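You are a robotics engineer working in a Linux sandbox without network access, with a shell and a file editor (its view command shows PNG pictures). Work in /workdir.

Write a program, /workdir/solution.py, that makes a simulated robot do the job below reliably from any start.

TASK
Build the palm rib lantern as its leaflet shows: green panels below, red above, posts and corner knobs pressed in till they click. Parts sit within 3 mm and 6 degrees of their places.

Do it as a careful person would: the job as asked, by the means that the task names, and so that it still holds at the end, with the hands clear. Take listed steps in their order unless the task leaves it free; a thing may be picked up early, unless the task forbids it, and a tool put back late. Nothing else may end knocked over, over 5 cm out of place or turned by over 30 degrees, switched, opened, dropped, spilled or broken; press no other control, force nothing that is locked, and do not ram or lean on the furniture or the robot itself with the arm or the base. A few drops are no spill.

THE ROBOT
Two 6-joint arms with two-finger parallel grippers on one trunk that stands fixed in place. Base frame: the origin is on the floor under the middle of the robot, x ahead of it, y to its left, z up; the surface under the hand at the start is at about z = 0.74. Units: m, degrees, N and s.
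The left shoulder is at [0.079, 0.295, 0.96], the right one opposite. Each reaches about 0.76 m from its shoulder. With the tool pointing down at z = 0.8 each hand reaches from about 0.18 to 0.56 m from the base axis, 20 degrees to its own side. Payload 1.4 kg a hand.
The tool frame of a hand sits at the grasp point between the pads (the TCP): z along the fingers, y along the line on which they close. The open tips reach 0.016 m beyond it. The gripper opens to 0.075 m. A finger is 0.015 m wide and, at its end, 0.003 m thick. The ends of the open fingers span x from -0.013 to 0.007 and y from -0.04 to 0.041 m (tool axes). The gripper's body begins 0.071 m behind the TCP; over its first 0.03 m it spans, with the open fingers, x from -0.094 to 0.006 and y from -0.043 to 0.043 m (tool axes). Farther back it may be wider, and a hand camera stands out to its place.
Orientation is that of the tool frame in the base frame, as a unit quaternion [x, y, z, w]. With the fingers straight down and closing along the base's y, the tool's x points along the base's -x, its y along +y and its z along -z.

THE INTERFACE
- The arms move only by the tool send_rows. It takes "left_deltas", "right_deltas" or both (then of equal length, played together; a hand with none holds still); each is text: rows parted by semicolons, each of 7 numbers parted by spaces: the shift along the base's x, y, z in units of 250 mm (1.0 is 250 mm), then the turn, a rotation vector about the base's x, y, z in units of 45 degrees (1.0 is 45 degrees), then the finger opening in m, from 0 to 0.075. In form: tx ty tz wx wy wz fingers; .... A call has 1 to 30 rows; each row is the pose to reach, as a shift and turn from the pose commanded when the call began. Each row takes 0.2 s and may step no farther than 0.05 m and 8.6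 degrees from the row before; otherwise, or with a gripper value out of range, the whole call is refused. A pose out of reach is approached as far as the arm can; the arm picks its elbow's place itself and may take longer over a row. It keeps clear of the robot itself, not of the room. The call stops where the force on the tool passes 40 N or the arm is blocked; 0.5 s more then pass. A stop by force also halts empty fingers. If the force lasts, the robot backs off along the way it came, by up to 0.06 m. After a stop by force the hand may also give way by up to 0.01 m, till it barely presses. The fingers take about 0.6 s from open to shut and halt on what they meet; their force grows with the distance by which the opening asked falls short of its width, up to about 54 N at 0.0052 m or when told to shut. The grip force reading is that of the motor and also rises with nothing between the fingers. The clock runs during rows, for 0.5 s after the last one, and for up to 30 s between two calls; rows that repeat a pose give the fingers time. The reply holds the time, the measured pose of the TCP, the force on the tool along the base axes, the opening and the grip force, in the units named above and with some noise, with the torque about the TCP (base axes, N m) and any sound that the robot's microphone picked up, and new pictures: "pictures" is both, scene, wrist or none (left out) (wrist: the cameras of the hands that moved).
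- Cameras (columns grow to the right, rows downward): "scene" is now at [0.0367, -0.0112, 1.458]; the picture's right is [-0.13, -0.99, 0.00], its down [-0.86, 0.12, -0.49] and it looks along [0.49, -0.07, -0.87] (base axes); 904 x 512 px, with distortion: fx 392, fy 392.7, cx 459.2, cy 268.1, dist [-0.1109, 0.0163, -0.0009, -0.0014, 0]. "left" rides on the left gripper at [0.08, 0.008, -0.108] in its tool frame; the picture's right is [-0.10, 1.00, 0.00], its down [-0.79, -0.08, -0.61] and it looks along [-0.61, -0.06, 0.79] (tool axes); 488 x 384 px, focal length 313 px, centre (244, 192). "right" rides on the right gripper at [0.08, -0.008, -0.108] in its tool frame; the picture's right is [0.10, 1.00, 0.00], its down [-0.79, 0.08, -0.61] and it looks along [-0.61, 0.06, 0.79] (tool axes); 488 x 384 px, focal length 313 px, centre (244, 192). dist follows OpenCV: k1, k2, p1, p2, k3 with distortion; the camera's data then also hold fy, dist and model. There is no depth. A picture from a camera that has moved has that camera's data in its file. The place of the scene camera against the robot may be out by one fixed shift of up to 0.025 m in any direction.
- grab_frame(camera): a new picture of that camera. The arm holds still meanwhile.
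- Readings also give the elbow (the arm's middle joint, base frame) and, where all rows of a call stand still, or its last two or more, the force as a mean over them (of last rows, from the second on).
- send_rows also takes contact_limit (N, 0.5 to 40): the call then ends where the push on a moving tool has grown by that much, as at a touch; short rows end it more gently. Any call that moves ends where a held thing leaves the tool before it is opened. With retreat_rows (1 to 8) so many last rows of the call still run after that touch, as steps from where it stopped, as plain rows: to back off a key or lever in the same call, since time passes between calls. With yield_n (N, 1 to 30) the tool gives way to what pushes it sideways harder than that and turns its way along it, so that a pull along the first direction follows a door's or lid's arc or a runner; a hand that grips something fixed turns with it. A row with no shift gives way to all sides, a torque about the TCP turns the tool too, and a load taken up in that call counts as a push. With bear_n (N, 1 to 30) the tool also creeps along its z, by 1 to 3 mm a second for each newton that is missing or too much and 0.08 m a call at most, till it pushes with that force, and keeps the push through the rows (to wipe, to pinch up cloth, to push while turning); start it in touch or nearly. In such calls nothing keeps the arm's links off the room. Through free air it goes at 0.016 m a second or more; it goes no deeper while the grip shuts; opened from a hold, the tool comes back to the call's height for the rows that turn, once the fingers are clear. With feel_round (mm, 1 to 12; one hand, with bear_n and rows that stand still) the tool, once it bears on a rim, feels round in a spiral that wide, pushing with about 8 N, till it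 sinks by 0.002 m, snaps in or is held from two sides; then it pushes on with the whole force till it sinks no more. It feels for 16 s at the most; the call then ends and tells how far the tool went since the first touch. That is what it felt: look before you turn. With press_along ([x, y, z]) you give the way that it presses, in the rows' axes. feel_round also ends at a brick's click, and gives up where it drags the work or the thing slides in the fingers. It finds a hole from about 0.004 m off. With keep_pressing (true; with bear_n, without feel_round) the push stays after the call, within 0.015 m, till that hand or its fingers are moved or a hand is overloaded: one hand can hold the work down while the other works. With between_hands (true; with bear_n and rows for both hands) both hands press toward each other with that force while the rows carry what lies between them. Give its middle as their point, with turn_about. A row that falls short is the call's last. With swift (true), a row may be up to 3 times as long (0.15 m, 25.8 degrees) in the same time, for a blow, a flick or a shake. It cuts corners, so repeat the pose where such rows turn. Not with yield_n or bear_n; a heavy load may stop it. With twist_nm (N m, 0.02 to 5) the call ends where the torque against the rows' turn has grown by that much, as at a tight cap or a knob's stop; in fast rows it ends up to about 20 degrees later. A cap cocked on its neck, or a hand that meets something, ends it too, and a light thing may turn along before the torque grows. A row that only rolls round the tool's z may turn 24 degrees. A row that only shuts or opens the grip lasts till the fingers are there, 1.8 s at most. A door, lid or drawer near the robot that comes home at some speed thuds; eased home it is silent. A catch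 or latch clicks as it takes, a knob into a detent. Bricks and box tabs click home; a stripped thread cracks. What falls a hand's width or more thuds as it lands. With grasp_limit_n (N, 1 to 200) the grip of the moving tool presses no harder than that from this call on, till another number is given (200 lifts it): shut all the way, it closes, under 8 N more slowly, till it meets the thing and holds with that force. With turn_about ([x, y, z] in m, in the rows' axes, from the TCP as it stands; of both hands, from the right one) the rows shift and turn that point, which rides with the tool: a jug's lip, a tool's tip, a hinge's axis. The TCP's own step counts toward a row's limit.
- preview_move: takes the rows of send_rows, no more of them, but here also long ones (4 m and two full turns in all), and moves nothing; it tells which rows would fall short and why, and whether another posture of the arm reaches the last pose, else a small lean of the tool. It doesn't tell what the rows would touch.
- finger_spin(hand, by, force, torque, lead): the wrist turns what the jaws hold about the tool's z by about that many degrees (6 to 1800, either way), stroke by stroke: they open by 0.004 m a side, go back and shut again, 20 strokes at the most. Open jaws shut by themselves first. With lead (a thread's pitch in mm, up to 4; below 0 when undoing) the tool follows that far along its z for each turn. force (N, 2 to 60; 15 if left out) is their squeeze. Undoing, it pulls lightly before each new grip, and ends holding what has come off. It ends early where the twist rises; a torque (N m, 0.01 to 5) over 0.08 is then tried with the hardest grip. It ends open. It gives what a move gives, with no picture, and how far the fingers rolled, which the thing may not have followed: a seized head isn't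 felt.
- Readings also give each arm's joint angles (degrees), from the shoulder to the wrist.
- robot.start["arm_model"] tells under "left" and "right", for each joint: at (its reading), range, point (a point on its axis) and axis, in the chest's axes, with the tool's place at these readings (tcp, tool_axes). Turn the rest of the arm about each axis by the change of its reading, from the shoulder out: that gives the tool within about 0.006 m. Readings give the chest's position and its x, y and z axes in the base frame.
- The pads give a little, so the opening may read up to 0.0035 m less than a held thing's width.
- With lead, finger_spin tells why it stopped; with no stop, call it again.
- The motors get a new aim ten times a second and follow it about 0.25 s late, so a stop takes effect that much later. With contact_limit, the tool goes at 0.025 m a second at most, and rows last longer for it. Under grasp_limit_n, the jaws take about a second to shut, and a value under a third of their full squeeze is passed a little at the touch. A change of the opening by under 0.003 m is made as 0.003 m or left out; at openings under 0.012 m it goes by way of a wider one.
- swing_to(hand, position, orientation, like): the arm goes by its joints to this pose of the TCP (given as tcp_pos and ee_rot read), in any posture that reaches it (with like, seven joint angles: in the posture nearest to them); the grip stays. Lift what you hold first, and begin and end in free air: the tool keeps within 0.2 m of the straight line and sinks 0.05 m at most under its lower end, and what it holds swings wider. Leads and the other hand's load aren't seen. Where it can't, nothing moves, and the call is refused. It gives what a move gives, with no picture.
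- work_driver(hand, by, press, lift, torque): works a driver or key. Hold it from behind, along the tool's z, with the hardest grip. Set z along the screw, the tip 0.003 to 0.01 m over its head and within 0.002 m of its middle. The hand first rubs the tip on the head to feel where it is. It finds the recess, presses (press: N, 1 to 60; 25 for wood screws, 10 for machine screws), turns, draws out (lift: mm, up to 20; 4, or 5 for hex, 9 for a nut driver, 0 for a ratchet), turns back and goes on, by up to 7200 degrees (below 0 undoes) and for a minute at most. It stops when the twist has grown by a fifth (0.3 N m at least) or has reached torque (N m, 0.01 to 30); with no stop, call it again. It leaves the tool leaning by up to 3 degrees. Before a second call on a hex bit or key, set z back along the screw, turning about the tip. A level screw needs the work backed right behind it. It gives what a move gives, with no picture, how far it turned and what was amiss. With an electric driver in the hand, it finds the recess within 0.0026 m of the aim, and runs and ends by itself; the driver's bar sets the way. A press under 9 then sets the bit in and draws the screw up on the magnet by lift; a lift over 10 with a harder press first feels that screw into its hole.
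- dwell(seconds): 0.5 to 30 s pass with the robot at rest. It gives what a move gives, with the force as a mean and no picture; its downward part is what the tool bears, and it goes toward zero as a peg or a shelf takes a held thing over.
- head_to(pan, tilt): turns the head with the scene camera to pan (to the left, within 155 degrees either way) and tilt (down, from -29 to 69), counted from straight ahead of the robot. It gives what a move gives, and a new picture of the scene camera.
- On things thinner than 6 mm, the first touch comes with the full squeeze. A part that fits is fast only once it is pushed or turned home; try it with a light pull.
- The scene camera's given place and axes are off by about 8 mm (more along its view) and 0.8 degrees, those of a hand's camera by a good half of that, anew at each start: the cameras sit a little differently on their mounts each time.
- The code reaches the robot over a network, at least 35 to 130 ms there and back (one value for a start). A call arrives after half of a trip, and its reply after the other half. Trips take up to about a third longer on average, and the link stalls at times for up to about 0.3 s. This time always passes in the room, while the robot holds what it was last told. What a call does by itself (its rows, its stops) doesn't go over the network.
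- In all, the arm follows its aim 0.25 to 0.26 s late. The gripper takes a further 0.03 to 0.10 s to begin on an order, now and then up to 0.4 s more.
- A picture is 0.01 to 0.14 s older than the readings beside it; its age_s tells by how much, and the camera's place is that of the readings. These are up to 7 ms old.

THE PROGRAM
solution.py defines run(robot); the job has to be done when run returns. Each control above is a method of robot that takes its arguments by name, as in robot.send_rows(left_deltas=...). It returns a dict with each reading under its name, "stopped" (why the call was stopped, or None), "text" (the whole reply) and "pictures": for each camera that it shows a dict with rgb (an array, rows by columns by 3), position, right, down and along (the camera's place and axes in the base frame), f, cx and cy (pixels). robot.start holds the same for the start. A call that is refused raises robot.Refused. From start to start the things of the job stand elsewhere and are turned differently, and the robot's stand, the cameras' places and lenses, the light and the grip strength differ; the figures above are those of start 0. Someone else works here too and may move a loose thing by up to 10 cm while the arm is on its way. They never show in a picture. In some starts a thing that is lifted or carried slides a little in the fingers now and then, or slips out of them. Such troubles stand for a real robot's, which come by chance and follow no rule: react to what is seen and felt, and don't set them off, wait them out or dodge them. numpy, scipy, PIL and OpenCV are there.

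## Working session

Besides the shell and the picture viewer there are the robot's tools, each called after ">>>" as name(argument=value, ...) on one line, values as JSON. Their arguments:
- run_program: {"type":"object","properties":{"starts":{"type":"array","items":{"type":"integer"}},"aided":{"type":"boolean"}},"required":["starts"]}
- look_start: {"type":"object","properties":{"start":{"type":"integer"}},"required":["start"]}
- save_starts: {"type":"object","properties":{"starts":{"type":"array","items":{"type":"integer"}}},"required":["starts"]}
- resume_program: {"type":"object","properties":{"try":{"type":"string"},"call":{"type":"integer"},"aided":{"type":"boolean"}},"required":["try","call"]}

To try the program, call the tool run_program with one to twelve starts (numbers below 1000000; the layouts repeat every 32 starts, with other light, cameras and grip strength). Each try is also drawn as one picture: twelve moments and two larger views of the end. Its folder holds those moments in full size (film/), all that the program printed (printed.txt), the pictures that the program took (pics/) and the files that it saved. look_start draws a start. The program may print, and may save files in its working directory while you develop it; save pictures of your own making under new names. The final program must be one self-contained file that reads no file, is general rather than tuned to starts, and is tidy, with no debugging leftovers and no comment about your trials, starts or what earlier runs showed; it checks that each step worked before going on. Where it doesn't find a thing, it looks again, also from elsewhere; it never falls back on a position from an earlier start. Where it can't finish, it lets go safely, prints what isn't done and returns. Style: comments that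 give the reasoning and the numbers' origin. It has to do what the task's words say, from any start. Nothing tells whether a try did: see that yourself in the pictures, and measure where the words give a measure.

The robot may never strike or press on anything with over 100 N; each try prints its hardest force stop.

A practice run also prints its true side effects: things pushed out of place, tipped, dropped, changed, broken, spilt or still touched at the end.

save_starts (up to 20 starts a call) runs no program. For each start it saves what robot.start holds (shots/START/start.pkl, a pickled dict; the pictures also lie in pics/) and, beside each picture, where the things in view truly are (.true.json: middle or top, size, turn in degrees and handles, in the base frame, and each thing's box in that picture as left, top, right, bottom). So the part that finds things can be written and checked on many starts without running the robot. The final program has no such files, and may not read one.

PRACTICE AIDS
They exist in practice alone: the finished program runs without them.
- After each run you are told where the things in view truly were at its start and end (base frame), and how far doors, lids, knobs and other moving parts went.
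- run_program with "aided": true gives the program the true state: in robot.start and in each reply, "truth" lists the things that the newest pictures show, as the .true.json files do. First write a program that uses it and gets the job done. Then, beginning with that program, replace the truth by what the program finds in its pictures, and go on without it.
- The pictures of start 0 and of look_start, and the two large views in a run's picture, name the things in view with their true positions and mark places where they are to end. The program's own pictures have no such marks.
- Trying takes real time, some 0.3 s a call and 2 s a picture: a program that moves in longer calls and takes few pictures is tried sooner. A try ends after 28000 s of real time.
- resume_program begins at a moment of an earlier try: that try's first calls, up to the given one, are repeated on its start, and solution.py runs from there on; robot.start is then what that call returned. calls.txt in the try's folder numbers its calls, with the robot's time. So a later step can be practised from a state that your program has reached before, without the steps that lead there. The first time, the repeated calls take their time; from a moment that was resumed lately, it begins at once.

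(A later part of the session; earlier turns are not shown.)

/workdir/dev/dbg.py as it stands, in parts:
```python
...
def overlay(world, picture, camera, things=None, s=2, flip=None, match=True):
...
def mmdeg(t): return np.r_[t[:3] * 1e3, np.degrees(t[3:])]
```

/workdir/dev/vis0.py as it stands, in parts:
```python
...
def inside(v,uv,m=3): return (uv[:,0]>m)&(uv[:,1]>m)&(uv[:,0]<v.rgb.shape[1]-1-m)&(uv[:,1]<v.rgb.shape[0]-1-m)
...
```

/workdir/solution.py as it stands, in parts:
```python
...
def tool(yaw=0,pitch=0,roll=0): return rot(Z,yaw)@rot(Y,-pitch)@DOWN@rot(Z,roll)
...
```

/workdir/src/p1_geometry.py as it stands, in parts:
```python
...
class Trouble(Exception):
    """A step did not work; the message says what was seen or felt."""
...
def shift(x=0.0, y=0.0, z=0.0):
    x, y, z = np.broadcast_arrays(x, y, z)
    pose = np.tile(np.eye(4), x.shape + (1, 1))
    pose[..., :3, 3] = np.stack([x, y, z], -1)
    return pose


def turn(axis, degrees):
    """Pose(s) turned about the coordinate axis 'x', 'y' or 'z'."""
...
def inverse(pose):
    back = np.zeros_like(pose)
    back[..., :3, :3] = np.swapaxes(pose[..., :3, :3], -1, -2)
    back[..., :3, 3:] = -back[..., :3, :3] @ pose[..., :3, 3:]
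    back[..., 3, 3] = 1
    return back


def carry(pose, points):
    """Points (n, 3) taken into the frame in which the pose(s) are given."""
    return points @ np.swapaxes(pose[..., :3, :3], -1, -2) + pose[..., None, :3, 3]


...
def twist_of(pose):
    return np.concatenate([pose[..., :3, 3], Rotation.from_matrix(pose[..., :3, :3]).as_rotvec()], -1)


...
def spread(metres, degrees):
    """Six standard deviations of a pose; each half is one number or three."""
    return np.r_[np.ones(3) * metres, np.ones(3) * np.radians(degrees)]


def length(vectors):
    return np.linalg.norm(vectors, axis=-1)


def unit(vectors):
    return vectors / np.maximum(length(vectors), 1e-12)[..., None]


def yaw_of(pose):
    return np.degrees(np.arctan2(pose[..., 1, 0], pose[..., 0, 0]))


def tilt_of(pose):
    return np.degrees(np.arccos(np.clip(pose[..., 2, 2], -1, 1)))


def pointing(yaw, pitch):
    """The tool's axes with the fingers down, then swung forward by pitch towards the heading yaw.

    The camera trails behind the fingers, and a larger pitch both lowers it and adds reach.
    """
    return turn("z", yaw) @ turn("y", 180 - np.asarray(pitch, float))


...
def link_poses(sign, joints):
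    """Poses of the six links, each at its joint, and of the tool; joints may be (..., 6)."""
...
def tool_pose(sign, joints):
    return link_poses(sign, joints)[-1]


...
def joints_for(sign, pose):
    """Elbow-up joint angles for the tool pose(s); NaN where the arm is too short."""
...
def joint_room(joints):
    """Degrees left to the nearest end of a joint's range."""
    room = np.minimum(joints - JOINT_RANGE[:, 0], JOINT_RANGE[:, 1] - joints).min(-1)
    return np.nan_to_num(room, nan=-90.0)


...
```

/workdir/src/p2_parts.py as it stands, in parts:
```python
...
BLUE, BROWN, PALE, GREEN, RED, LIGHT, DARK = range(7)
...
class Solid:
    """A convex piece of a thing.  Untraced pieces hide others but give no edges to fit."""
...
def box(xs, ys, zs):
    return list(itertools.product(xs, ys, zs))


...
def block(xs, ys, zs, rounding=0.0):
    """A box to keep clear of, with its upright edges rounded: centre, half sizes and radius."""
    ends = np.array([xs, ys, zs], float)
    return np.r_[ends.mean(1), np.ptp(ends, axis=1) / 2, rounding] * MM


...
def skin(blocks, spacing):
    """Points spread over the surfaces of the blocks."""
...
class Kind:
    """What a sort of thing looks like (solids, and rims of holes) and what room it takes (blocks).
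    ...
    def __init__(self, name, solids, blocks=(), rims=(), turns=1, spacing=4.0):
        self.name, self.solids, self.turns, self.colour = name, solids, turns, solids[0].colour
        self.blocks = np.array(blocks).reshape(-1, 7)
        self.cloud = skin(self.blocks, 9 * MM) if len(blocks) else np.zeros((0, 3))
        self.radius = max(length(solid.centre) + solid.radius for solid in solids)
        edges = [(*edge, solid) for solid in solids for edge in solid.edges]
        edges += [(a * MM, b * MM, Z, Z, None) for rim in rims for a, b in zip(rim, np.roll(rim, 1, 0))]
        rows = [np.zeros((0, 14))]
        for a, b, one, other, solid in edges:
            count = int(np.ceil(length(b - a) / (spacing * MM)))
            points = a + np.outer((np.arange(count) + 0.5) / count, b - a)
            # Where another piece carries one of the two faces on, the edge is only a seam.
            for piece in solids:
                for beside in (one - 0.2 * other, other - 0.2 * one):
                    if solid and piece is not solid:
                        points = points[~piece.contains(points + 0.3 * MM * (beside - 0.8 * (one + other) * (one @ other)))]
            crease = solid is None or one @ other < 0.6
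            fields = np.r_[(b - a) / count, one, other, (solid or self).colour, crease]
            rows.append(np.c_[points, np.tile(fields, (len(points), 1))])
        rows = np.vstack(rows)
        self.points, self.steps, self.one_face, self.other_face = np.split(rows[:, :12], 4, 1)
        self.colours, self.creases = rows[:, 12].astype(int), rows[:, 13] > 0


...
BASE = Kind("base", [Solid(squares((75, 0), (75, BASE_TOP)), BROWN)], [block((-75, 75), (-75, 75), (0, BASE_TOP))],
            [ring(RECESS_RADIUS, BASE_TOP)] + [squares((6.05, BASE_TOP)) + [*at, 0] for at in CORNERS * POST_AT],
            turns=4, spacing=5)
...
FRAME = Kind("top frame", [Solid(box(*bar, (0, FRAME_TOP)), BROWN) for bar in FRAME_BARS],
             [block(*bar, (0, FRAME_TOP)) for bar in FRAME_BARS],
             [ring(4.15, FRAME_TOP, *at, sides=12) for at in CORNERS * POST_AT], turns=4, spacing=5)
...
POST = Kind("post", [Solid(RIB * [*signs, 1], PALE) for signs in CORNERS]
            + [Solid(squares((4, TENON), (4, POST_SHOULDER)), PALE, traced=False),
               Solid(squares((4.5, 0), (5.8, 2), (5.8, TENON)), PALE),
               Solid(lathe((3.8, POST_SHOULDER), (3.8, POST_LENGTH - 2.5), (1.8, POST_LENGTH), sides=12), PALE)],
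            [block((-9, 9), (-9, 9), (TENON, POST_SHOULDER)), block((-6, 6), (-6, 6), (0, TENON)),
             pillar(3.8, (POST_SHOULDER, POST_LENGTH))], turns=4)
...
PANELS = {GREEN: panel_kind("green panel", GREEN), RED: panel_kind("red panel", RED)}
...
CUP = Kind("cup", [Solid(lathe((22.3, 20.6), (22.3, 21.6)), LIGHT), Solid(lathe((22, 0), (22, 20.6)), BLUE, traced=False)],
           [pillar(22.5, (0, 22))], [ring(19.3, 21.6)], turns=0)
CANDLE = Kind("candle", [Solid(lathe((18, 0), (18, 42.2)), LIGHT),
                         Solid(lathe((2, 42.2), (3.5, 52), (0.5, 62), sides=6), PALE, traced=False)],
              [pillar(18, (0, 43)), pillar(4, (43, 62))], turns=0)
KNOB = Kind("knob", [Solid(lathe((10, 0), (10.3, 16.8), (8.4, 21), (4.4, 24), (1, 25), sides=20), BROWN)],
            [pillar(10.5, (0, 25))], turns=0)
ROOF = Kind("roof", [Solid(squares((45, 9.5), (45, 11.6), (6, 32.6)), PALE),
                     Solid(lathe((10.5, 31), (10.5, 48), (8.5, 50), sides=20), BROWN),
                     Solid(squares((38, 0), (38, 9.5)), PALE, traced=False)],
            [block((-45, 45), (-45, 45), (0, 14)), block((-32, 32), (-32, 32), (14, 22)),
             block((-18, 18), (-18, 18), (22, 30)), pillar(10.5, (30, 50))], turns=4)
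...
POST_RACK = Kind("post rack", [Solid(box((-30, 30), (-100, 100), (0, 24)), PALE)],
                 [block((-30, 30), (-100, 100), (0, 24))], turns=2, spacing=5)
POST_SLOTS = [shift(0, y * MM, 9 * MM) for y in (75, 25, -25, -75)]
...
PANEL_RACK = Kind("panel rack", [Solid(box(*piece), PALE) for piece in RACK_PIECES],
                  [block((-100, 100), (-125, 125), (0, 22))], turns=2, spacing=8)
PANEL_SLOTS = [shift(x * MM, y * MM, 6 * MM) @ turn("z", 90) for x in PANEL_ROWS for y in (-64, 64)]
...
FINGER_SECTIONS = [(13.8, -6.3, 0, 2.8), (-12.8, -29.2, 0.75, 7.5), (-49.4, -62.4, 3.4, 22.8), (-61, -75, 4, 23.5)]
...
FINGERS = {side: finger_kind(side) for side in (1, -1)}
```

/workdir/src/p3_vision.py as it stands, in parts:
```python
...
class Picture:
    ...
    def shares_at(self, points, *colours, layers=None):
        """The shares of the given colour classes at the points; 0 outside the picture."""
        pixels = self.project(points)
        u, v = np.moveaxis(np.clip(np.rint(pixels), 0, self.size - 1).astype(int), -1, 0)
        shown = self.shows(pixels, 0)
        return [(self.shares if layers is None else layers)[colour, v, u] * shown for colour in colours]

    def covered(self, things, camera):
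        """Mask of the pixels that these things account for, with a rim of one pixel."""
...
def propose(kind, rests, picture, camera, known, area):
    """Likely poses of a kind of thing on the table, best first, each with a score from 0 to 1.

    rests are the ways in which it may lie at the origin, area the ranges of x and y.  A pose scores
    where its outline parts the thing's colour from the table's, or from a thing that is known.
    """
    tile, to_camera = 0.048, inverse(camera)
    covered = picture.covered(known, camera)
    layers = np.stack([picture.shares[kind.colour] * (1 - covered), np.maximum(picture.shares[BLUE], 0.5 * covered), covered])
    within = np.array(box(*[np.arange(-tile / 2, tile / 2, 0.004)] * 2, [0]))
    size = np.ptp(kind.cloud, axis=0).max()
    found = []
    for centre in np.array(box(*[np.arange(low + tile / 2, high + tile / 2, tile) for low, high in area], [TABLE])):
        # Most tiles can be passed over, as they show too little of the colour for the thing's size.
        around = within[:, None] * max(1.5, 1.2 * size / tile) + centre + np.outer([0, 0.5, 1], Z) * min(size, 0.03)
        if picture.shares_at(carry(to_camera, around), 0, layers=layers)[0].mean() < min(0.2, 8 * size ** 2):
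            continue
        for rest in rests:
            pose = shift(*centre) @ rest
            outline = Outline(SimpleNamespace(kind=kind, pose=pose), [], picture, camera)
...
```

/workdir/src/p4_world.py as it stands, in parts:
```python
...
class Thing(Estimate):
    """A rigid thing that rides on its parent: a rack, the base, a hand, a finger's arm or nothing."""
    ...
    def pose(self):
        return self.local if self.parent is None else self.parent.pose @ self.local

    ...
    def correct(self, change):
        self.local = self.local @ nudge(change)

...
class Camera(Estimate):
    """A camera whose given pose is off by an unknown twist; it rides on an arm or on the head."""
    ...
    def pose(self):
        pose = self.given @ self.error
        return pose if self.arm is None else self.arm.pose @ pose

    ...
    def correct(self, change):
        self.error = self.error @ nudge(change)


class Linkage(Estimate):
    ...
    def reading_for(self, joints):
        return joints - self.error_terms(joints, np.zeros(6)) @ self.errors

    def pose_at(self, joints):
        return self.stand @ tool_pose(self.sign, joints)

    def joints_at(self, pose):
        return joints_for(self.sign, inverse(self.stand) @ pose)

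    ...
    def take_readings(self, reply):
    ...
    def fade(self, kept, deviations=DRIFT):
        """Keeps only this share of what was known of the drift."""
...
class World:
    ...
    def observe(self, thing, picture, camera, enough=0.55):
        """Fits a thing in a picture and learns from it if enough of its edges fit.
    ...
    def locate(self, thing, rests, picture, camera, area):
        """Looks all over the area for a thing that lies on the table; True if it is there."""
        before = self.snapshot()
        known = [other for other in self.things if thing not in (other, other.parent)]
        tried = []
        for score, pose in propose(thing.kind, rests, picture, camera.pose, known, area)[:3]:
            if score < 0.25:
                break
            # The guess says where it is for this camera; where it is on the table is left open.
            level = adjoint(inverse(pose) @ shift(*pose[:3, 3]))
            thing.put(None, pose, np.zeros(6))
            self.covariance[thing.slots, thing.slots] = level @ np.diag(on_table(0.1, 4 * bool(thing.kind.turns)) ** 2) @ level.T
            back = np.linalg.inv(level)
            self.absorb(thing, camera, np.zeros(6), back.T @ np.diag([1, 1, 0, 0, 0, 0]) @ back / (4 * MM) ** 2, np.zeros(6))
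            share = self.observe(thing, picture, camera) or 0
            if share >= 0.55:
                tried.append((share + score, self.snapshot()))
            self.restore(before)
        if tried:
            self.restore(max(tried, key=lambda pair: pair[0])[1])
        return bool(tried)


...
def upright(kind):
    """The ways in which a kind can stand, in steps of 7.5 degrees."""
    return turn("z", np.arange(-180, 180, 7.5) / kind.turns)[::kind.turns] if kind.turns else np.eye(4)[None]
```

```bash
cd /workdir/src; python3 - <<'E'
s=open('p3_vision.py').read()
s=s.replace('''    tile, to_camera = 0.048, inverse(camera)
''','''    size, to_camera = np.ptp(kind.cloud, axis=0).max(), inverse(camera)
    tile = max(0.048, size / 2)
''').replace('''    within = np.array(box(*[np.arange(-tile / 2, tile / 2, 0.004)] * 2, [0]))
    size = np.ptp(kind.cloud, axis=0).max()
''','''    within = np.array(box(*[np.arange(-tile / 2, tile / 2, max(0.004, size / 35))] * 2, [0]))
''')
open('p3_vision.py','w').write(s)
s=open('p4_world.py').read()
s=s.replace('''            share = self.observe(thing, picture, camera) or 0
            if share >= 0.55:''','''            share = self.observe(thing, picture, camera)
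            if share is None:  # mostly hidden, so the colours alone must do
                share = 0.55 * (score > 0.6)
            if share >= 0.55:''')
open('p4_world.py','w').write(s)
s=open('p2_parts.py').read()
s=s.replace("        self.radius = max(length(solid.centre) + solid.radius for solid in solids)\n","        self.radius = max(length(solid.centre) + solid.radius for solid in solids)\n")
s+='''

def hand_balls(sign, opening):
    """Balls (x, y, z, radius) in the tool frame that fill out the hand with its camera."""
    depths, far, inner, outer = np.array(FINGER_SECTIONS)[::-1].T
    finger = [(x, np.interp(z, depths, face), z)
              for z in np.r_[16, 12:-61:-6] for face in (inner, outer)  # the tips touch 16 mm out, as is stated
              for x in np.linspace(np.interp(z, depths, far) - 1, 7, 3 + int(-np.interp(z, depths, far) / 9))]
    finger += box(np.linspace(-94, 6, 11), np.linspace(-38, 24, 7), [-60]) + box([-94, -85, -75], [4, 14, 24], [-52])
    finger = np.array(finger) * MM + Y * opening / 2
    points = np.vstack([finger, finger * [1, -1, 1], skin([block((-94, 6), (-52, 52), (-100, -70))], 0.02)])
    stalk = [(x, 8 * sign * (x + 20) / 100, -125 + 0.17 * (x + 20), 7) for x in range(-20, 70, 10)]
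    balls = [(80, 8 * sign, -108, 21), (-44, 0, -115, 33), (-44, 0, -145, 33), (-85, 0, -105, 20)] + stalk
    return np.vstack([np.c_[points, np.zeros(len(points))], np.array(balls) * MM])


def link_balls(sign, joints):
    """Balls (..., n, 4) along the forearm, round the wrist and its motor, and roughly over the hand."""
    links = link_poses(sign, joints)
    local = [(2, np.outer(np.linspace(0, 1, 7), FOREARM), 0.048),
             (3, np.array([[0, 0, 0.04], [0, 0, WRIST_LINK], [-0.055, 0, WRIST_LINK]]), 0.042),
             (6, np.array([[-0.044, 0, -0.13], [-0.044, 0.03, -0.07], [-0.044, -0.03, -0.07], [-0.01, 0, -0.02],
                           [0.06, 0, -0.11]]), 0.05)]
    centres = np.concatenate([carry(links[index], points) for index, points, _ in local], -2)
    radii = np.concatenate([np.full(len(points), radius) for _, points, radius in local])
    return np.concatenate([centres, np.broadcast_to(radii[:, None], centres.shape[:-1] + (1,))], -1)
'''
open('p2_parts.py','w').write(s)
E
cat > p5_motion.py <<'E'


# -------------------------------------------------------------------------------------- motion

FAR = 0.06  # gaps wider than this are not measured
# The robot's own deck, as the hands' cameras show it.
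DECK = np.array([block((-300, 152), (-450, 450), (800, 892))])


def block_gaps(blocks, pose, points):
    """Distance from each point to the nearest of the blocks; negative inside."""
    gaps = np.full(len(points), np.inf)
    corners = carry(pose, np.array(box(*zip((blocks[:, :3] - blocks[:, 3:6]).min(0), (blocks[:, :3] + blocks[:, 3:6]).max(0)))))
    near = np.flatnonzero(((points > corners.min(0) - FAR) & (points < corners.max(0) + FAR)).all(1))
    local = carry(inverse(pose), points[near])
    for row in blocks:
        beyond = np.abs(local - row[:3]) - row[3:6] + [row[6], row[6], 0]
        across = length(np.maximum(beyond[:, :2], 0)) + np.minimum(beyond[:, :2].max(1), 0) - row[6]
        both = np.c_[across, beyond[:, 2]]
        gaps[near] = np.minimum(gaps[near], length(np.maximum(both, 0)) + np.minimum(both.max(1), 0))
    return gaps


def between(start, end, shares):
    """Poses on the straight way from one pose to another."""
    poses = shift(*(start[:3, 3] + np.outer(shares, end[:3, 3] - start[:3, 3])).T)
    whole = Rotation.from_matrix(end[:3, :3] @ start[:3, :3].T).as_rotvec()
    poses[:, :3, :3] = Rotation.from_rotvec(np.outer(shares, whole)).as_matrix() @ start[:3, :3]
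    return poses


def step_sizes(poses):
    """Metres and degrees from each pose to the next."""
    steps = twist_of(inverse(poses[:-1]) @ poses[1:])
    return length(steps[:, :3]), np.degrees(length(steps[:, 3:]))


class Arm(Linkage):
    """Moves one arm by true poses: it plans round the things and undoes the readings' errors."""

    # Swung out to the side, clear of the scene camera's view and of the other arm.
    PARKED = np.array([-60.0, -10, 100, 80, 90, 0])
    # Shoulder, elbow and wrist with the hand drawn up high over all things.
    RAISED = np.array([-8.0, 75, 75])

    def __init__(self, bench, side):
        super().__init__(bench, side)
        self.bench, self.held, self.other = bench, None, None
        self.take_readings(bench.robot.start)
        self.command, self.grip, self.astray = self.read_pose, self.opening, False
        self.lead = np.zeros(6)  # how far the joints' command has been found to need to run ahead

    # ---- room

    def gaps(self, joints, opening=None, skip=(), load=None):
        """The least gap to anything, for each row of true joint angles.

        load is a kind and its pose in the tool frame, to be carried along.
        """
        joints = np.atleast_2d(joints)
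        hand = hand_balls(self.sign, self.opening if opening is None else opening)
        if load:
            hand = np.vstack([hand, np.c_[carry(load[1], load[0].cloud), np.zeros(len(load[0].cloud))]])
        links = link_balls(self.sign, joints)
        points = np.concatenate([carry(self.pose_at(joints), hand[:, :3]), carry(self.stand, links[:, :10, :3])], 1)
        flat = points.reshape(-1, 3)
        gaps = np.minimum(flat[:, 2] - TABLE, block_gaps(DECK, self.stand, flat) - 0.008)
        low = np.flatnonzero(flat[:, 2] < TABLE + 0.36)
        for thing in self.world.things:
            if len(thing.kind.blocks) and thing not in skip and not isinstance(thing.parent, Arm):
                gaps[low] = np.minimum(gaps[low], block_gaps(thing.kind.blocks, thing.pose, flat[low]))
        gaps = (gaps.reshape(len(joints), -1) - np.r_[hand[:, 3], links[0, :10, 3]]).min(1)
        others = link_balls(self.other.sign, self.other.joints)
        apart = length(links[:, :, None, :3] - others[:, :3]) - links[:, :, None, 3] - others[:, 3]
        return np.minimum(np.minimum(gaps, apart.min((1, 2)) - 0.02), FAR)

    def load(self):
        return self.held and (self.held.kind, self.held.local)

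    def route(self, goal, margin):
        """Corners of a way in joint space to the goal that keeps the margin, except near its ends."""
        start = self.joints
        ends = self.gaps([start, goal], load=self.load())
        places = self.pose_at(np.array([start, goal]))[:, :3, 3]

        def clear(a, b):
            path = a + np.outer(np.linspace(0, 1, 2 + int(np.abs(b - a).max() / 1.5)), b - a)
            away = length(self.pose_at(path)[:, None, :3, 3] - places)
            needed = np.minimum((ends - 1.5 * MM + 0.15 * away).min(1), margin)
            return all((self.gaps(path[k::3], load=self.load()) >= needed[k::3]).all() for k in range(min(3, len(path))))

        def raised(joints, share):
            return np.r_[joints[0], joints[1:4] + share * (self.RAISED - joints[1:4]), joints[4:]]

        def lifted(joints, height):
            return self.joints_at(shift(z=height) @ self.pose_at(joints))

        def exits(joints):
            """Places to leave this end by, the nearer ones first."""
            tries = [option for k in (1, 2, 3, 4) for option in (lifted(joints, 0.04 * k), raised(joints, k / 4))]
            tries += list(np.array(tries)[[1, 3, 5] * 12] + self.world.rng.normal(0, [15, 10, 15, 20, 15, 25], (36, 6)))
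            for option in tries:
                if joint_room(option) > 1 and clear(joints, option):
                    yield option

        if clear(start, goal):
            return [goal]
        outs, ins = [start], [goal]
        for out, into in itertools.zip_longest(exits(start), exits(goal)):
            pairs = []
            if out is not None:
                outs.append(out)
                pairs += [(out, b) for b in ins]
            if into is not None:
                ins.append(into)
                pairs += [(a, into) for a in outs]
            for a, b in sorted(pairs, key=lambda pair: length(pair[0] - pair[1]))[:5]:
                if clear(a, b):
                    return [a] * (a is not start) + [b] * (b is not goal) + [goal]
        raise Trouble(f"no clear way for the {self.side} arm")

    # ---- moves

    def send(self, poses, grip=None, **options):
        """Plays commanded poses as rows.  Returns the last reply."""
        self.grip = self.grip if grip is None else float(np.clip(grip, 0, 0.075))
        for first in range(0, len(poses), 30):
            part = np.array(poses[first:first + 30])
            turns = Rotation.from_matrix(part[:, :3, :3] @ self.command[:3, :3].T).as_rotvec(degrees=True)
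            rows = np.c_[(part[:, :3, 3] - self.command[:3, 3]) / 0.25, turns / 45, np.full(len(part), self.grip)]
            text = "; ".join(" ".join(f"{value:.6f}" for value in row) for row in rows)
            reply = self.bench.call("send_rows", **{self.side + "_deltas": text}, **options)
            self.command = part[-1]
            cut_short = reply["stopped"] or any("reach" in key for key in reply)
            if cut_short or "bear_n" in options:
                # Where the robot has left its command is not told; it lies near the reading.
                self.command, self.astray, self.lead = self.read_pose, True, np.zeros(6)
            if cut_short:
                break
        return reply

    def regain(self):
        """Ties the command to a known pose again, which only swing_to takes.  Needs free air."""
        if self.astray:
            self.bench.call("swing_to", hand=self.side, position=self.command[:3, 3].tolist(),
                            orientation=Rotation.from_matrix(self.command[:3, :3]).as_quat().tolist())
            self.astray = False

    def command_for(self, joints):
        if joint_room(joints) < -5:
            raise Trouble(f"out of the {self.side} arm's reach")
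        return tool_pose(self.sign, self.reading_for(joints) + self.lead)

    def travel(self, goal, margin=0.02):
        """Goes to these true joint angles through free air."""
        self.regain()
        self.lead = np.zeros(6)
        start, poses = joints_for(self.sign, self.command), []
        for corner in self.route(goal, margin):
            corner = self.reading_for(corner)
            for count in itertools.count(2):
                # Easing in and out, and a pause at each corner, keep the lagging arm on its way.
                share = np.linspace(0, 1, count)
                leg = tool_pose(self.sign, start + np.outer(0.4 * share + 0.6 * share ** 2 * (3 - 2 * share), corner - start))
                metres, degrees = step_sizes(leg)
                if metres.max() < 0.046 and degrees.max() < 8.2:
                    break
            start, poses = corner, poses + list(leg[1:]) + [leg[-1]]
        reply = self.send(poses)
        if self.astray:
            raise Trouble(f"the {self.side} arm was stopped on its way: {reply['stopped']}")

    def glide(self, pose, step=0.015, **options):
        """Goes straight to a true pose, by so many metres a row."""
        end = self.command_for(self.joints_at(pose))
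        metres, degrees = step_sizes(np.array([self.command, end]))
        count = int(max(metres[0] / step, degrees[0] / 4)) + 1
        return self.send(between(self.command, end, np.r_[1:count + 1, count] / count), **options)

    def set_grip(self, opening, **options):
        return self.send([self.command] * 2, grip=opening, **options)

    def miss(self, pose, point=np.zeros(3)):
        """How far a point of the tool is from where it would be at this pose."""
        return (carry(self.pose, point[None]) - carry(pose, point[None]))[0]

    def settle(self, pose, point=np.zeros(3), within=0.6 * MM, tries=4):
        """Brings the tool to a true pose close by.

        Friction holds each joint up to a degree short of its command.  A dying shake of the command
        frees them and leaves about 0.15 degrees; what then remains is added to the command.
        """
        shake = np.outer(np.r_[np.linspace(1.2, 0.25, 14) * np.resize([1, -1], 14), 0], [1, 1, -1, 1, 1, 1])
        for attempt in range(tries):
            if length(self.miss(pose, point)) < within and step_sizes(np.array([self.pose, pose]))[1][0] < 0.5:
                return
            goal = self.joints_at(pose)
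            if attempt:
                self.lead = self.lead + 0.5 * (goal - self.joints)
            if step_sizes(np.array([self.command, self.command_for(goal)]))[0][0] > 0.015:
                self.glide(pose)
            self.send(tool_pose(self.sign, self.reading_for(goal) + self.lead + shake))
            # The shake leaves the backlash somewhere in the middle.
            self.slack = np.zeros(6)
            self.fade([0.3, 0.9, 0.9, 0.9, 0.9, 0.9], np.maximum(self.DRIFT, 0.7 * self.BACKLASH))
            self.correct(np.zeros(30))

    def park(self):
        if np.abs(self.joints - self.PARKED).max() > 8:
            self.travel(self.PARKED)
E
cat > p6_bench.py <<'E'


# ------------------------------------------------------------------------- looking at the bench

AREA = ((0.14, 0.80), (-0.72, 0.62))  # all of the table that the hands can reach


class Bench(World):
    """The robot at its table: it finds the kit, calibrates the arms and keeps track of all parts."""

    def __init__(self, robot):
        super().__init__()
        self.robot = robot
        self.arms = [Arm(self, side) for side in SIDES]
        self.arms[0].other, self.arms[1].other = self.arms[::-1]
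        # The scene camera's stated errors, with the lean of the robot's stand on top.
        self.head = Camera(self, spread([15 * MM, 15 * MM, 20 * MM], 1.1))
        self.parts = []  # all that lies on the table or stands in a rack, and the racks
        self.lost = []  # those that are not where they were thought to be

    def call(self, name, **arguments):
        reply = getattr(self.robot, name)(**arguments)
        for arm in self.arms:
            if arm.side + "_tcp_pos" in reply:
                arm.take_readings(reply)
        return reply

    def take_picture(self, camera):
        name = "scene" if camera is self.head else camera.arm.side
        picture = Picture(self.call("grab_frame", camera=name)["pictures"][name])
        camera.given = picture.given if camera is self.head else inverse(camera.arm.read_pose) @ picture.given
        return picture

    def look(self, camera, *wanted):
        """Takes a picture and fits the things to it, the large and steady ones first.

        Returns how well each of the wanted things fits (None where it is hidden).
        """
        self.picture = self.take_picture(camera)
        steady = [thing for thing in self.parts if thing.kind in (BASE, FRAME, POST_RACK, PANEL_RACK)]
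        shares = {}
        for thing in steady + list(wanted):
            if thing not in shares and thing in self.things:
                shares[thing] = self.observe(thing, self.picture, camera)
        return [shares.get(thing) for thing in wanted]

    def of_kind(self, *kinds):
        return [thing for thing in self.parts if thing.kind in kinds]

    def add(self, kind, local=np.eye(4), deviations=np.zeros(6), parent=None):
        self.parts.append(Thing(self, kind, local, deviations, parent))
        return self.parts[-1]

    def lose(self, thing):
        if thing not in self.lost:
            self.lost.append(thing)
            self.things.remove(thing)

    def search_picture(self, picture, camera, area=AREA):
        """Looks for all lost things in a picture."""
        for thing in list(self.lost):
            self.things.append(thing)
            if self.locate(thing, upright(thing.kind), picture, camera, area):
                self.lost.remove(thing)
            else:
                self.things.remove(thing)

    def survey(self):
        """Finds the kit with the scene camera, with both arms out of the way."""
        for arm in self.arms:
            arm.park()
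        self.call("head_to", pan=0, tilt=62)
        picture = self.take_picture(self.head)
        # The frame comes before the base, whose outline it shares, and small things come last.
        for kind in [PANEL_RACK, FRAME, BASE, POST_RACK, ROOF, CANDLE, CUP] + [KNOB] * 4:
            thing = self.add(kind)
            self.lose(thing)
            self.search_picture(picture, self.head)
            if kind is POST_RACK and thing not in self.lost:
                for slot in POST_SLOTS:
                    self.add(POST, slot, spread(0.3 * MM, 0.3), thing)
            if kind is PANEL_RACK and thing not in self.lost:
                for slot in PANEL_SLOTS:
                    self.add(self.weave(thing.pose @ slot, picture), slot, spread([1 * MM, 0.6 * MM, 0.1 * MM], [1.2, 0.1, 0.3]), thing)
        self.fence(picture)

    def weave(self, pose, picture):
        """The kind of the panel at this pose, by the colour of its weave."""
        points = carry(inverse(self.head.pose) @ pose, np.array(box(range(-36, 37, 4), [0], range(26, 44, 3))) * MM)
        green, red = (share.mean() for share in picture.shares_at(points, GREEN, RED))
        if max(green, red) < 0.15:
            raise Trouble("a slot of the panel rack shows no weave")
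        return PANELS[GREEN if green > red else RED]

    def fence(self, picture):
        """Puts a wall where the bare table ends behind the kit: at the leaflet and at others' things."""
        xs, ys = np.arange(0.38, 0.90, 0.005), np.arange(-0.6, 0.6, 0.02)
        points = carry(inverse(self.head.pose), np.array(box(xs, ys, [TABLE])))
        layers = np.stack([picture.shares[BLUE], 1.0 - picture.covered(self.things, self.head.pose)])
        blue, shown = (share.reshape(len(xs), -1) for share in picture.shares_at(points, 0, 1, layers=layers))
        ends = np.full(len(ys), np.inf)
        for i in range(len(xs) - 14, 3, -1):
            begins = (blue[i - 4:i].mean(0) > 0.5) & ((shown * (1 - blue))[i:i + 14].mean(0) > 0.85)
            ends[begins] = xs[i]
        # The posts hide stretches of the leaflet's foot, so each end counts for 6 cm to either side.
        ends = np.array([ends[max(j - 3, 0):j + 4].min() for j in range(len(ys))])
        blocks = [block((x / MM, x / MM + 100), (y / MM - 10, y / MM + 10), (0, 280)) for x, y in zip(ends, ys) if x < 0.8]
        if blocks:
            wall = Kind("wall", [Solid(box((0, 1), (0, 1), (-9, -8)), LIGHT, traced=False)], blocks)
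            Thing(self, wall, shift(z=TABLE), np.zeros(6))

    def views(self, arm, target, distances, count=400):
        """Random true joint angles from which the arm's camera sees the target clear of the fingers."""
        def draw(low, high):
            return self.rng.uniform(low, high, count)

        heading = np.degrees(np.arctan2(target[1] - arm.sign * SHOULDER[1], target[0] - SHOULDER[0]))
        axes = pointing(heading + draw(-65, 65), draw(-15, 45)) @ turn("x", draw(-15, 15))
        mount = arm.camera.given @ arm.camera.error
        # The fingers fill the picture's lower half, so the target is put 14 degrees above its middle.
        aims = carry(mount, np.outer(draw(*distances), unit(np.array([0, -0.25, 1]))))
        joints = arm.joints_at(shift(*target) @ axes @ shift(*-aims.T))
        return joints[joint_room(joints) > 8]

    def calibrate(self, arm):
        """Shows the arm's camera the large parts from postures as unlike as can be."""
        arm.other.park()
        targets = [thing for thing in self.of_kind(BASE, FRAME, POST_RACK, PANEL_RACK) if thing not in self.lost
                   and (thing.kind is BASE or arm.sign * thing.pose[1, 3] > 0)]
        targets.sort(key=lambda thing: thing.kind is not BASE)
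        visited, seen = [], 0
        for target in (targets * 8)[:8]:
            # At first the hand may be 4 cm from where it is thought to be.
            margin = 0.055 if seen < 2 else 0.03
            views = self.views(arm, target.pose[:3, 3] + 0.02 * Z, (0.2, 0.3))
            novelty = np.min([length(views - joints) for joints in visited], 0) if visited else -length(views[:, 4:] - [90, 0])
            views = views[np.argsort(-novelty)[:60]]
            views = views[arm.gaps(views) >= margin] if len(views) else views
            if not len(views):
                continue
            arm.travel(views[0], margin)
            visited.append(views[0])
            if seen < 3:
                self.picture = self.take_picture(arm.camera)
                for finger in arm.fingers:
                    self.observe(finger, self.picture, arm.camera)
            seen += (self.look(arm.camera, target)[0] or 0) > 0.55
        if seen < 4:
            raise Trouble(f"the {arm.side} hand's camera does not find the kit")
E
cat > /workdir/dev/mk.sh <<'E'
#!/bin/bash
# mk.sh [dev tail files]: without arguments builds the final program
cd /workdir; cat src/p*.py > solution.py
if [ $# -gt 0 ]; then cat dev/dbg.py dev/harness.py "$@" >> solution.py; fi
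python3 -m py_compile solution.py
E
cat > /workdir/dev/harness.py <<'E'


# ---- dev harness: call log, checkpoints, overlays
import pickle, os, time, sys
_G = globals()
def _names():
    d = {k: v for k, v in _G.items() if isinstance(v, (type, Kind))}
    d.update({f'PANELS{k}': v for k, v in PANELS.items()}); d.update({f'FINGERS{k}': v for k, v in FINGERS.items()})
    return d
class _P(pickle.Pickler):
    def persistent_id(s, o):
        if isinstance(o, (type, Kind)): return s.ids.get(id(o))
        if isinstance(o, Spy): return 'robot'
        if isinstance(o, Picture): return 'none'
class _U(pickle.Unpickler):
    def persistent_load(s, k): return s.robot if k == 'robot' else None if k == 'none' else _names()[k]
class Spy:
    def __init__(s, robot, n=0): s.r = robot; s.start = robot.start; s.Refused = robot.Refused; s.n = n; s.truth = {}; s.t0 = time.time(); s.t = 0
    def __getattr__(s, name):
        def f(**kw):
            o = getattr(s.r, name)(**kw); s.n += 1; s.t = o.get('t', s.t); s.last = o
            if 'truth' in o and o.get('pictures'): s.truth = o['truth']
            extra = {k: v for k, v in o.items() if not k.startswith(('left_', 'right_', 'chest', 'head', 'left j', 'right j')) and k not in ('t', 'text', 'pictures', 'truth') and v}
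            if extra: print('   #%d %s %s' % (s.n, name, extra))
            return o
        return f
def save(bench, tag):
    with open(f'ck_{bench.robot.n:04d}_{tag}.pkl', 'wb') as f:
        p = _P(f); p.ids = {id(v): k for k, v in _names().items()}; p.dump(bench)
def load(path, robot):
    with open(path, 'rb') as f:
        u = _U(f); u.robot = Spy(robot, int(os.path.basename(path).split('_')[1])); return u.load()
_look = Bench.look
VERBOSE = True
def _spy_look(self, camera, *wanted):
    before = {t: inverse(camera.pose) @ t.pose for t in self.things}
    r = _look(self, camera, *wanted); n = self.robot.n
    cv2.imwrite(f'ov_{n:04d}.jpg', overlay(self, self.picture, camera, s=2 if camera.arm else 1), [1, 85])
    if VERBOSE: print('  look #%d' % n, camera.arm.side if camera.arm else 'scene', *['| %s %s %s' % (t.kind.name, s if s is None else round(float(s), 2), np.array2string(mmdeg(twist_of(inverse(before[t]) @ inverse(camera.pose) @ t.pose)), precision=1) if s else '') for t, s in zip(wanted, r) if t in before])
    return r
Bench.look = _spy_look
def where(t): return '%s %s yaw %.1f tilt %.1f' % (t.kind.name, (t.pose[:3, 3] * 1e3).round(1), yaw_of(t.pose), tilt_of(t.pose))
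def forces(arm): o = arm.bench.robot.last; return 'F %s op %.1f gf %s' % (o.get(arm.side + '_mean force', o[arm.side + '_wrist_force']), arm.opening * 1e3, o[arm.side + '_finger_force'])
E
cat > /workdir/dev/x1.py <<'E'
def run(robot):
    b = Bench(Spy(robot)); t0 = time.time()
    b.survey(); print('survey', time.time() - t0, [t.kind.name for t in b.lost])
    for a in b.arms[::-1]:
        b.calibrate(a); print(a.errors[:18], mmdeg(twist_of(inverse(a.shoulder) @ a.leaning)), mmdeg(twist_of(a.camera.error)))
    b.arms[0].park(); b.look(b.head, *b.parts[9:12])
    for t in b.parts:
        if t.parent is None: print(where(t))
    print([t.kind.name[0] for t in b.parts[1:9]], time.time() - t0, b.robot.t)
    save(b, 'cal')
E
cd /workdir; python3 - <<'E'
s=open('src/p6_bench.py').read()
s=s.replace('''            if seen < 3:
                self.picture = self.take_picture(arm.camera)
                for finger in arm.fingers:
                    self.observe(finger, self.picture, arm.camera)
            seen += (self.look(arm.camera, target)[0] or 0) > 0.55
''','''            # The fingers, seen a few times, tie the camera to the tool.
            seen += (self.look(arm.camera, target, *arm.fingers * (seen < 3))[0] or 0) > 0.55
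''')
s=s.replace('''        for thing in steady + list(wanted):
''','''        for thing in [thing for thing in wanted if thing.kind in FINGERS.values()] + steady + list(wanted):
''')
open('src/p6_bench.py','w').write(s)
E
dev/mk.sh dev/x1.py
```

```text
(no output)
```

>>> run_program(starts=[0], aided=true)

```text
start 0: the program crashed; ended at 8 s after 4 calls; force stops 0; side effects: none; picture: runs/011_start0/film.png
truly, at the start (base frame, m): lantern base middle [0.534, 0.07, 0.752], turned 92.0 degrees; candle cup middle [0.294, 0.237, 0.751], turned 137.0 degrees; battery candle middle [0.288, 0.161, 0.771], turned -117.0 degrees; green woven panel middle [0.385, 0.419, 0.776], turned -90.0 degrees; green woven panel middle [0.435, 0.291, 0.776], turned -90.0 degrees; green woven panel middle [0.535, 0.419, 0.776], turned -90.0 degrees; green woven panel middle [0.485, 0.291, 0.776], turned -90.0 degrees; red woven panel middle [0.435, 0.419, 0.776], turned -90.0 degrees; red woven panel middle [0.385, 0.291, 0.776], turned -90.0 degrees; red woven panel middle [0.485, 0.419, 0.776], turned -90.0 degrees; red woven panel middle [0.535, 0.291, 0.776], turned -90.0 degrees; top frame middle [0.416, -0.385, 0.745], turned -151.0 degrees; lantern roof middle [0.38, -0.051, 0.765], turned -97.0 degrees; grooved post middle [0.55, -0.085, 0.829], turned -90.0 degrees; corner knob middle [0.324, -0.148, 0.752], turned -127.0 degrees; grooved post middle [0.55, -0.135, 0.829], turned -90.0 degrees
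truly, at the end (base frame, m): lantern base middle [0.534, 0.07, 0.752], turned 92.0 degrees; candle cup middle [0.294, 0.237, 0.751], turned 137.0 degrees; battery candle middle [0.288, 0.161, 0.771], turned -117.0 degrees; green woven panel middle [0.385, 0.419, 0.776], turned -90.0 degrees; green woven panel middle [0.435, 0.291, 0.776], turned -90.0 degrees; green woven panel middle [0.535, 0.419, 0.776], turned -90.0 degrees; green woven panel middle [0.485, 0.291, 0.776], turned -90.0 degrees; red woven panel middle [0.435, 0.419, 0.776], turned -90.0 degrees; red woven panel middle [0.385, 0.291, 0.776], turned -90.0 degrees; red woven panel middle [0.485, 0.419, 0.776], turned -90.0 degrees; red woven panel middle [0.535, 0.291, 0.776], turned -90.0 degrees; top frame middle [0.416, -0.385, 0.745], turned -151.0 degrees; lantern roof middle [0.38, -0.051, 0.765], turned -97.0 degrees; grooved post middle [0.55, -0.085, 0.829], turned -90.0 degrees; corner knob middle [0.324, -0.148, 0.752], turned -127.0 degrees; grooved post middle [0.55, -0.135, 0.829], turned -90.0 degrees
Traceback (most recent call last):
  File "solution.py", line 1325, in run
    b.survey(); print('survey', time.time() - t0, [t.kind.name for t in b.lost])
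    ~~~~~~~~^^
  File "solution.py", line 1193, in survey
    self.add(self.weave(thing.pose @ slot, picture), slot, spread([1 * MM, 0.6 * MM, 0.1 * MM], [1.2, 0.1, 0.3]), thing)
             ~~~~~~~~~~^^^^^^^^^^^^^^^^^^^^^^^^^^^^
  File "solution.py", line 1201, in weave
    raise Trouble("a slot of the panel rack shows no weave")
<run_path>.Trouble: a slot of the panel rack shows no weave
```

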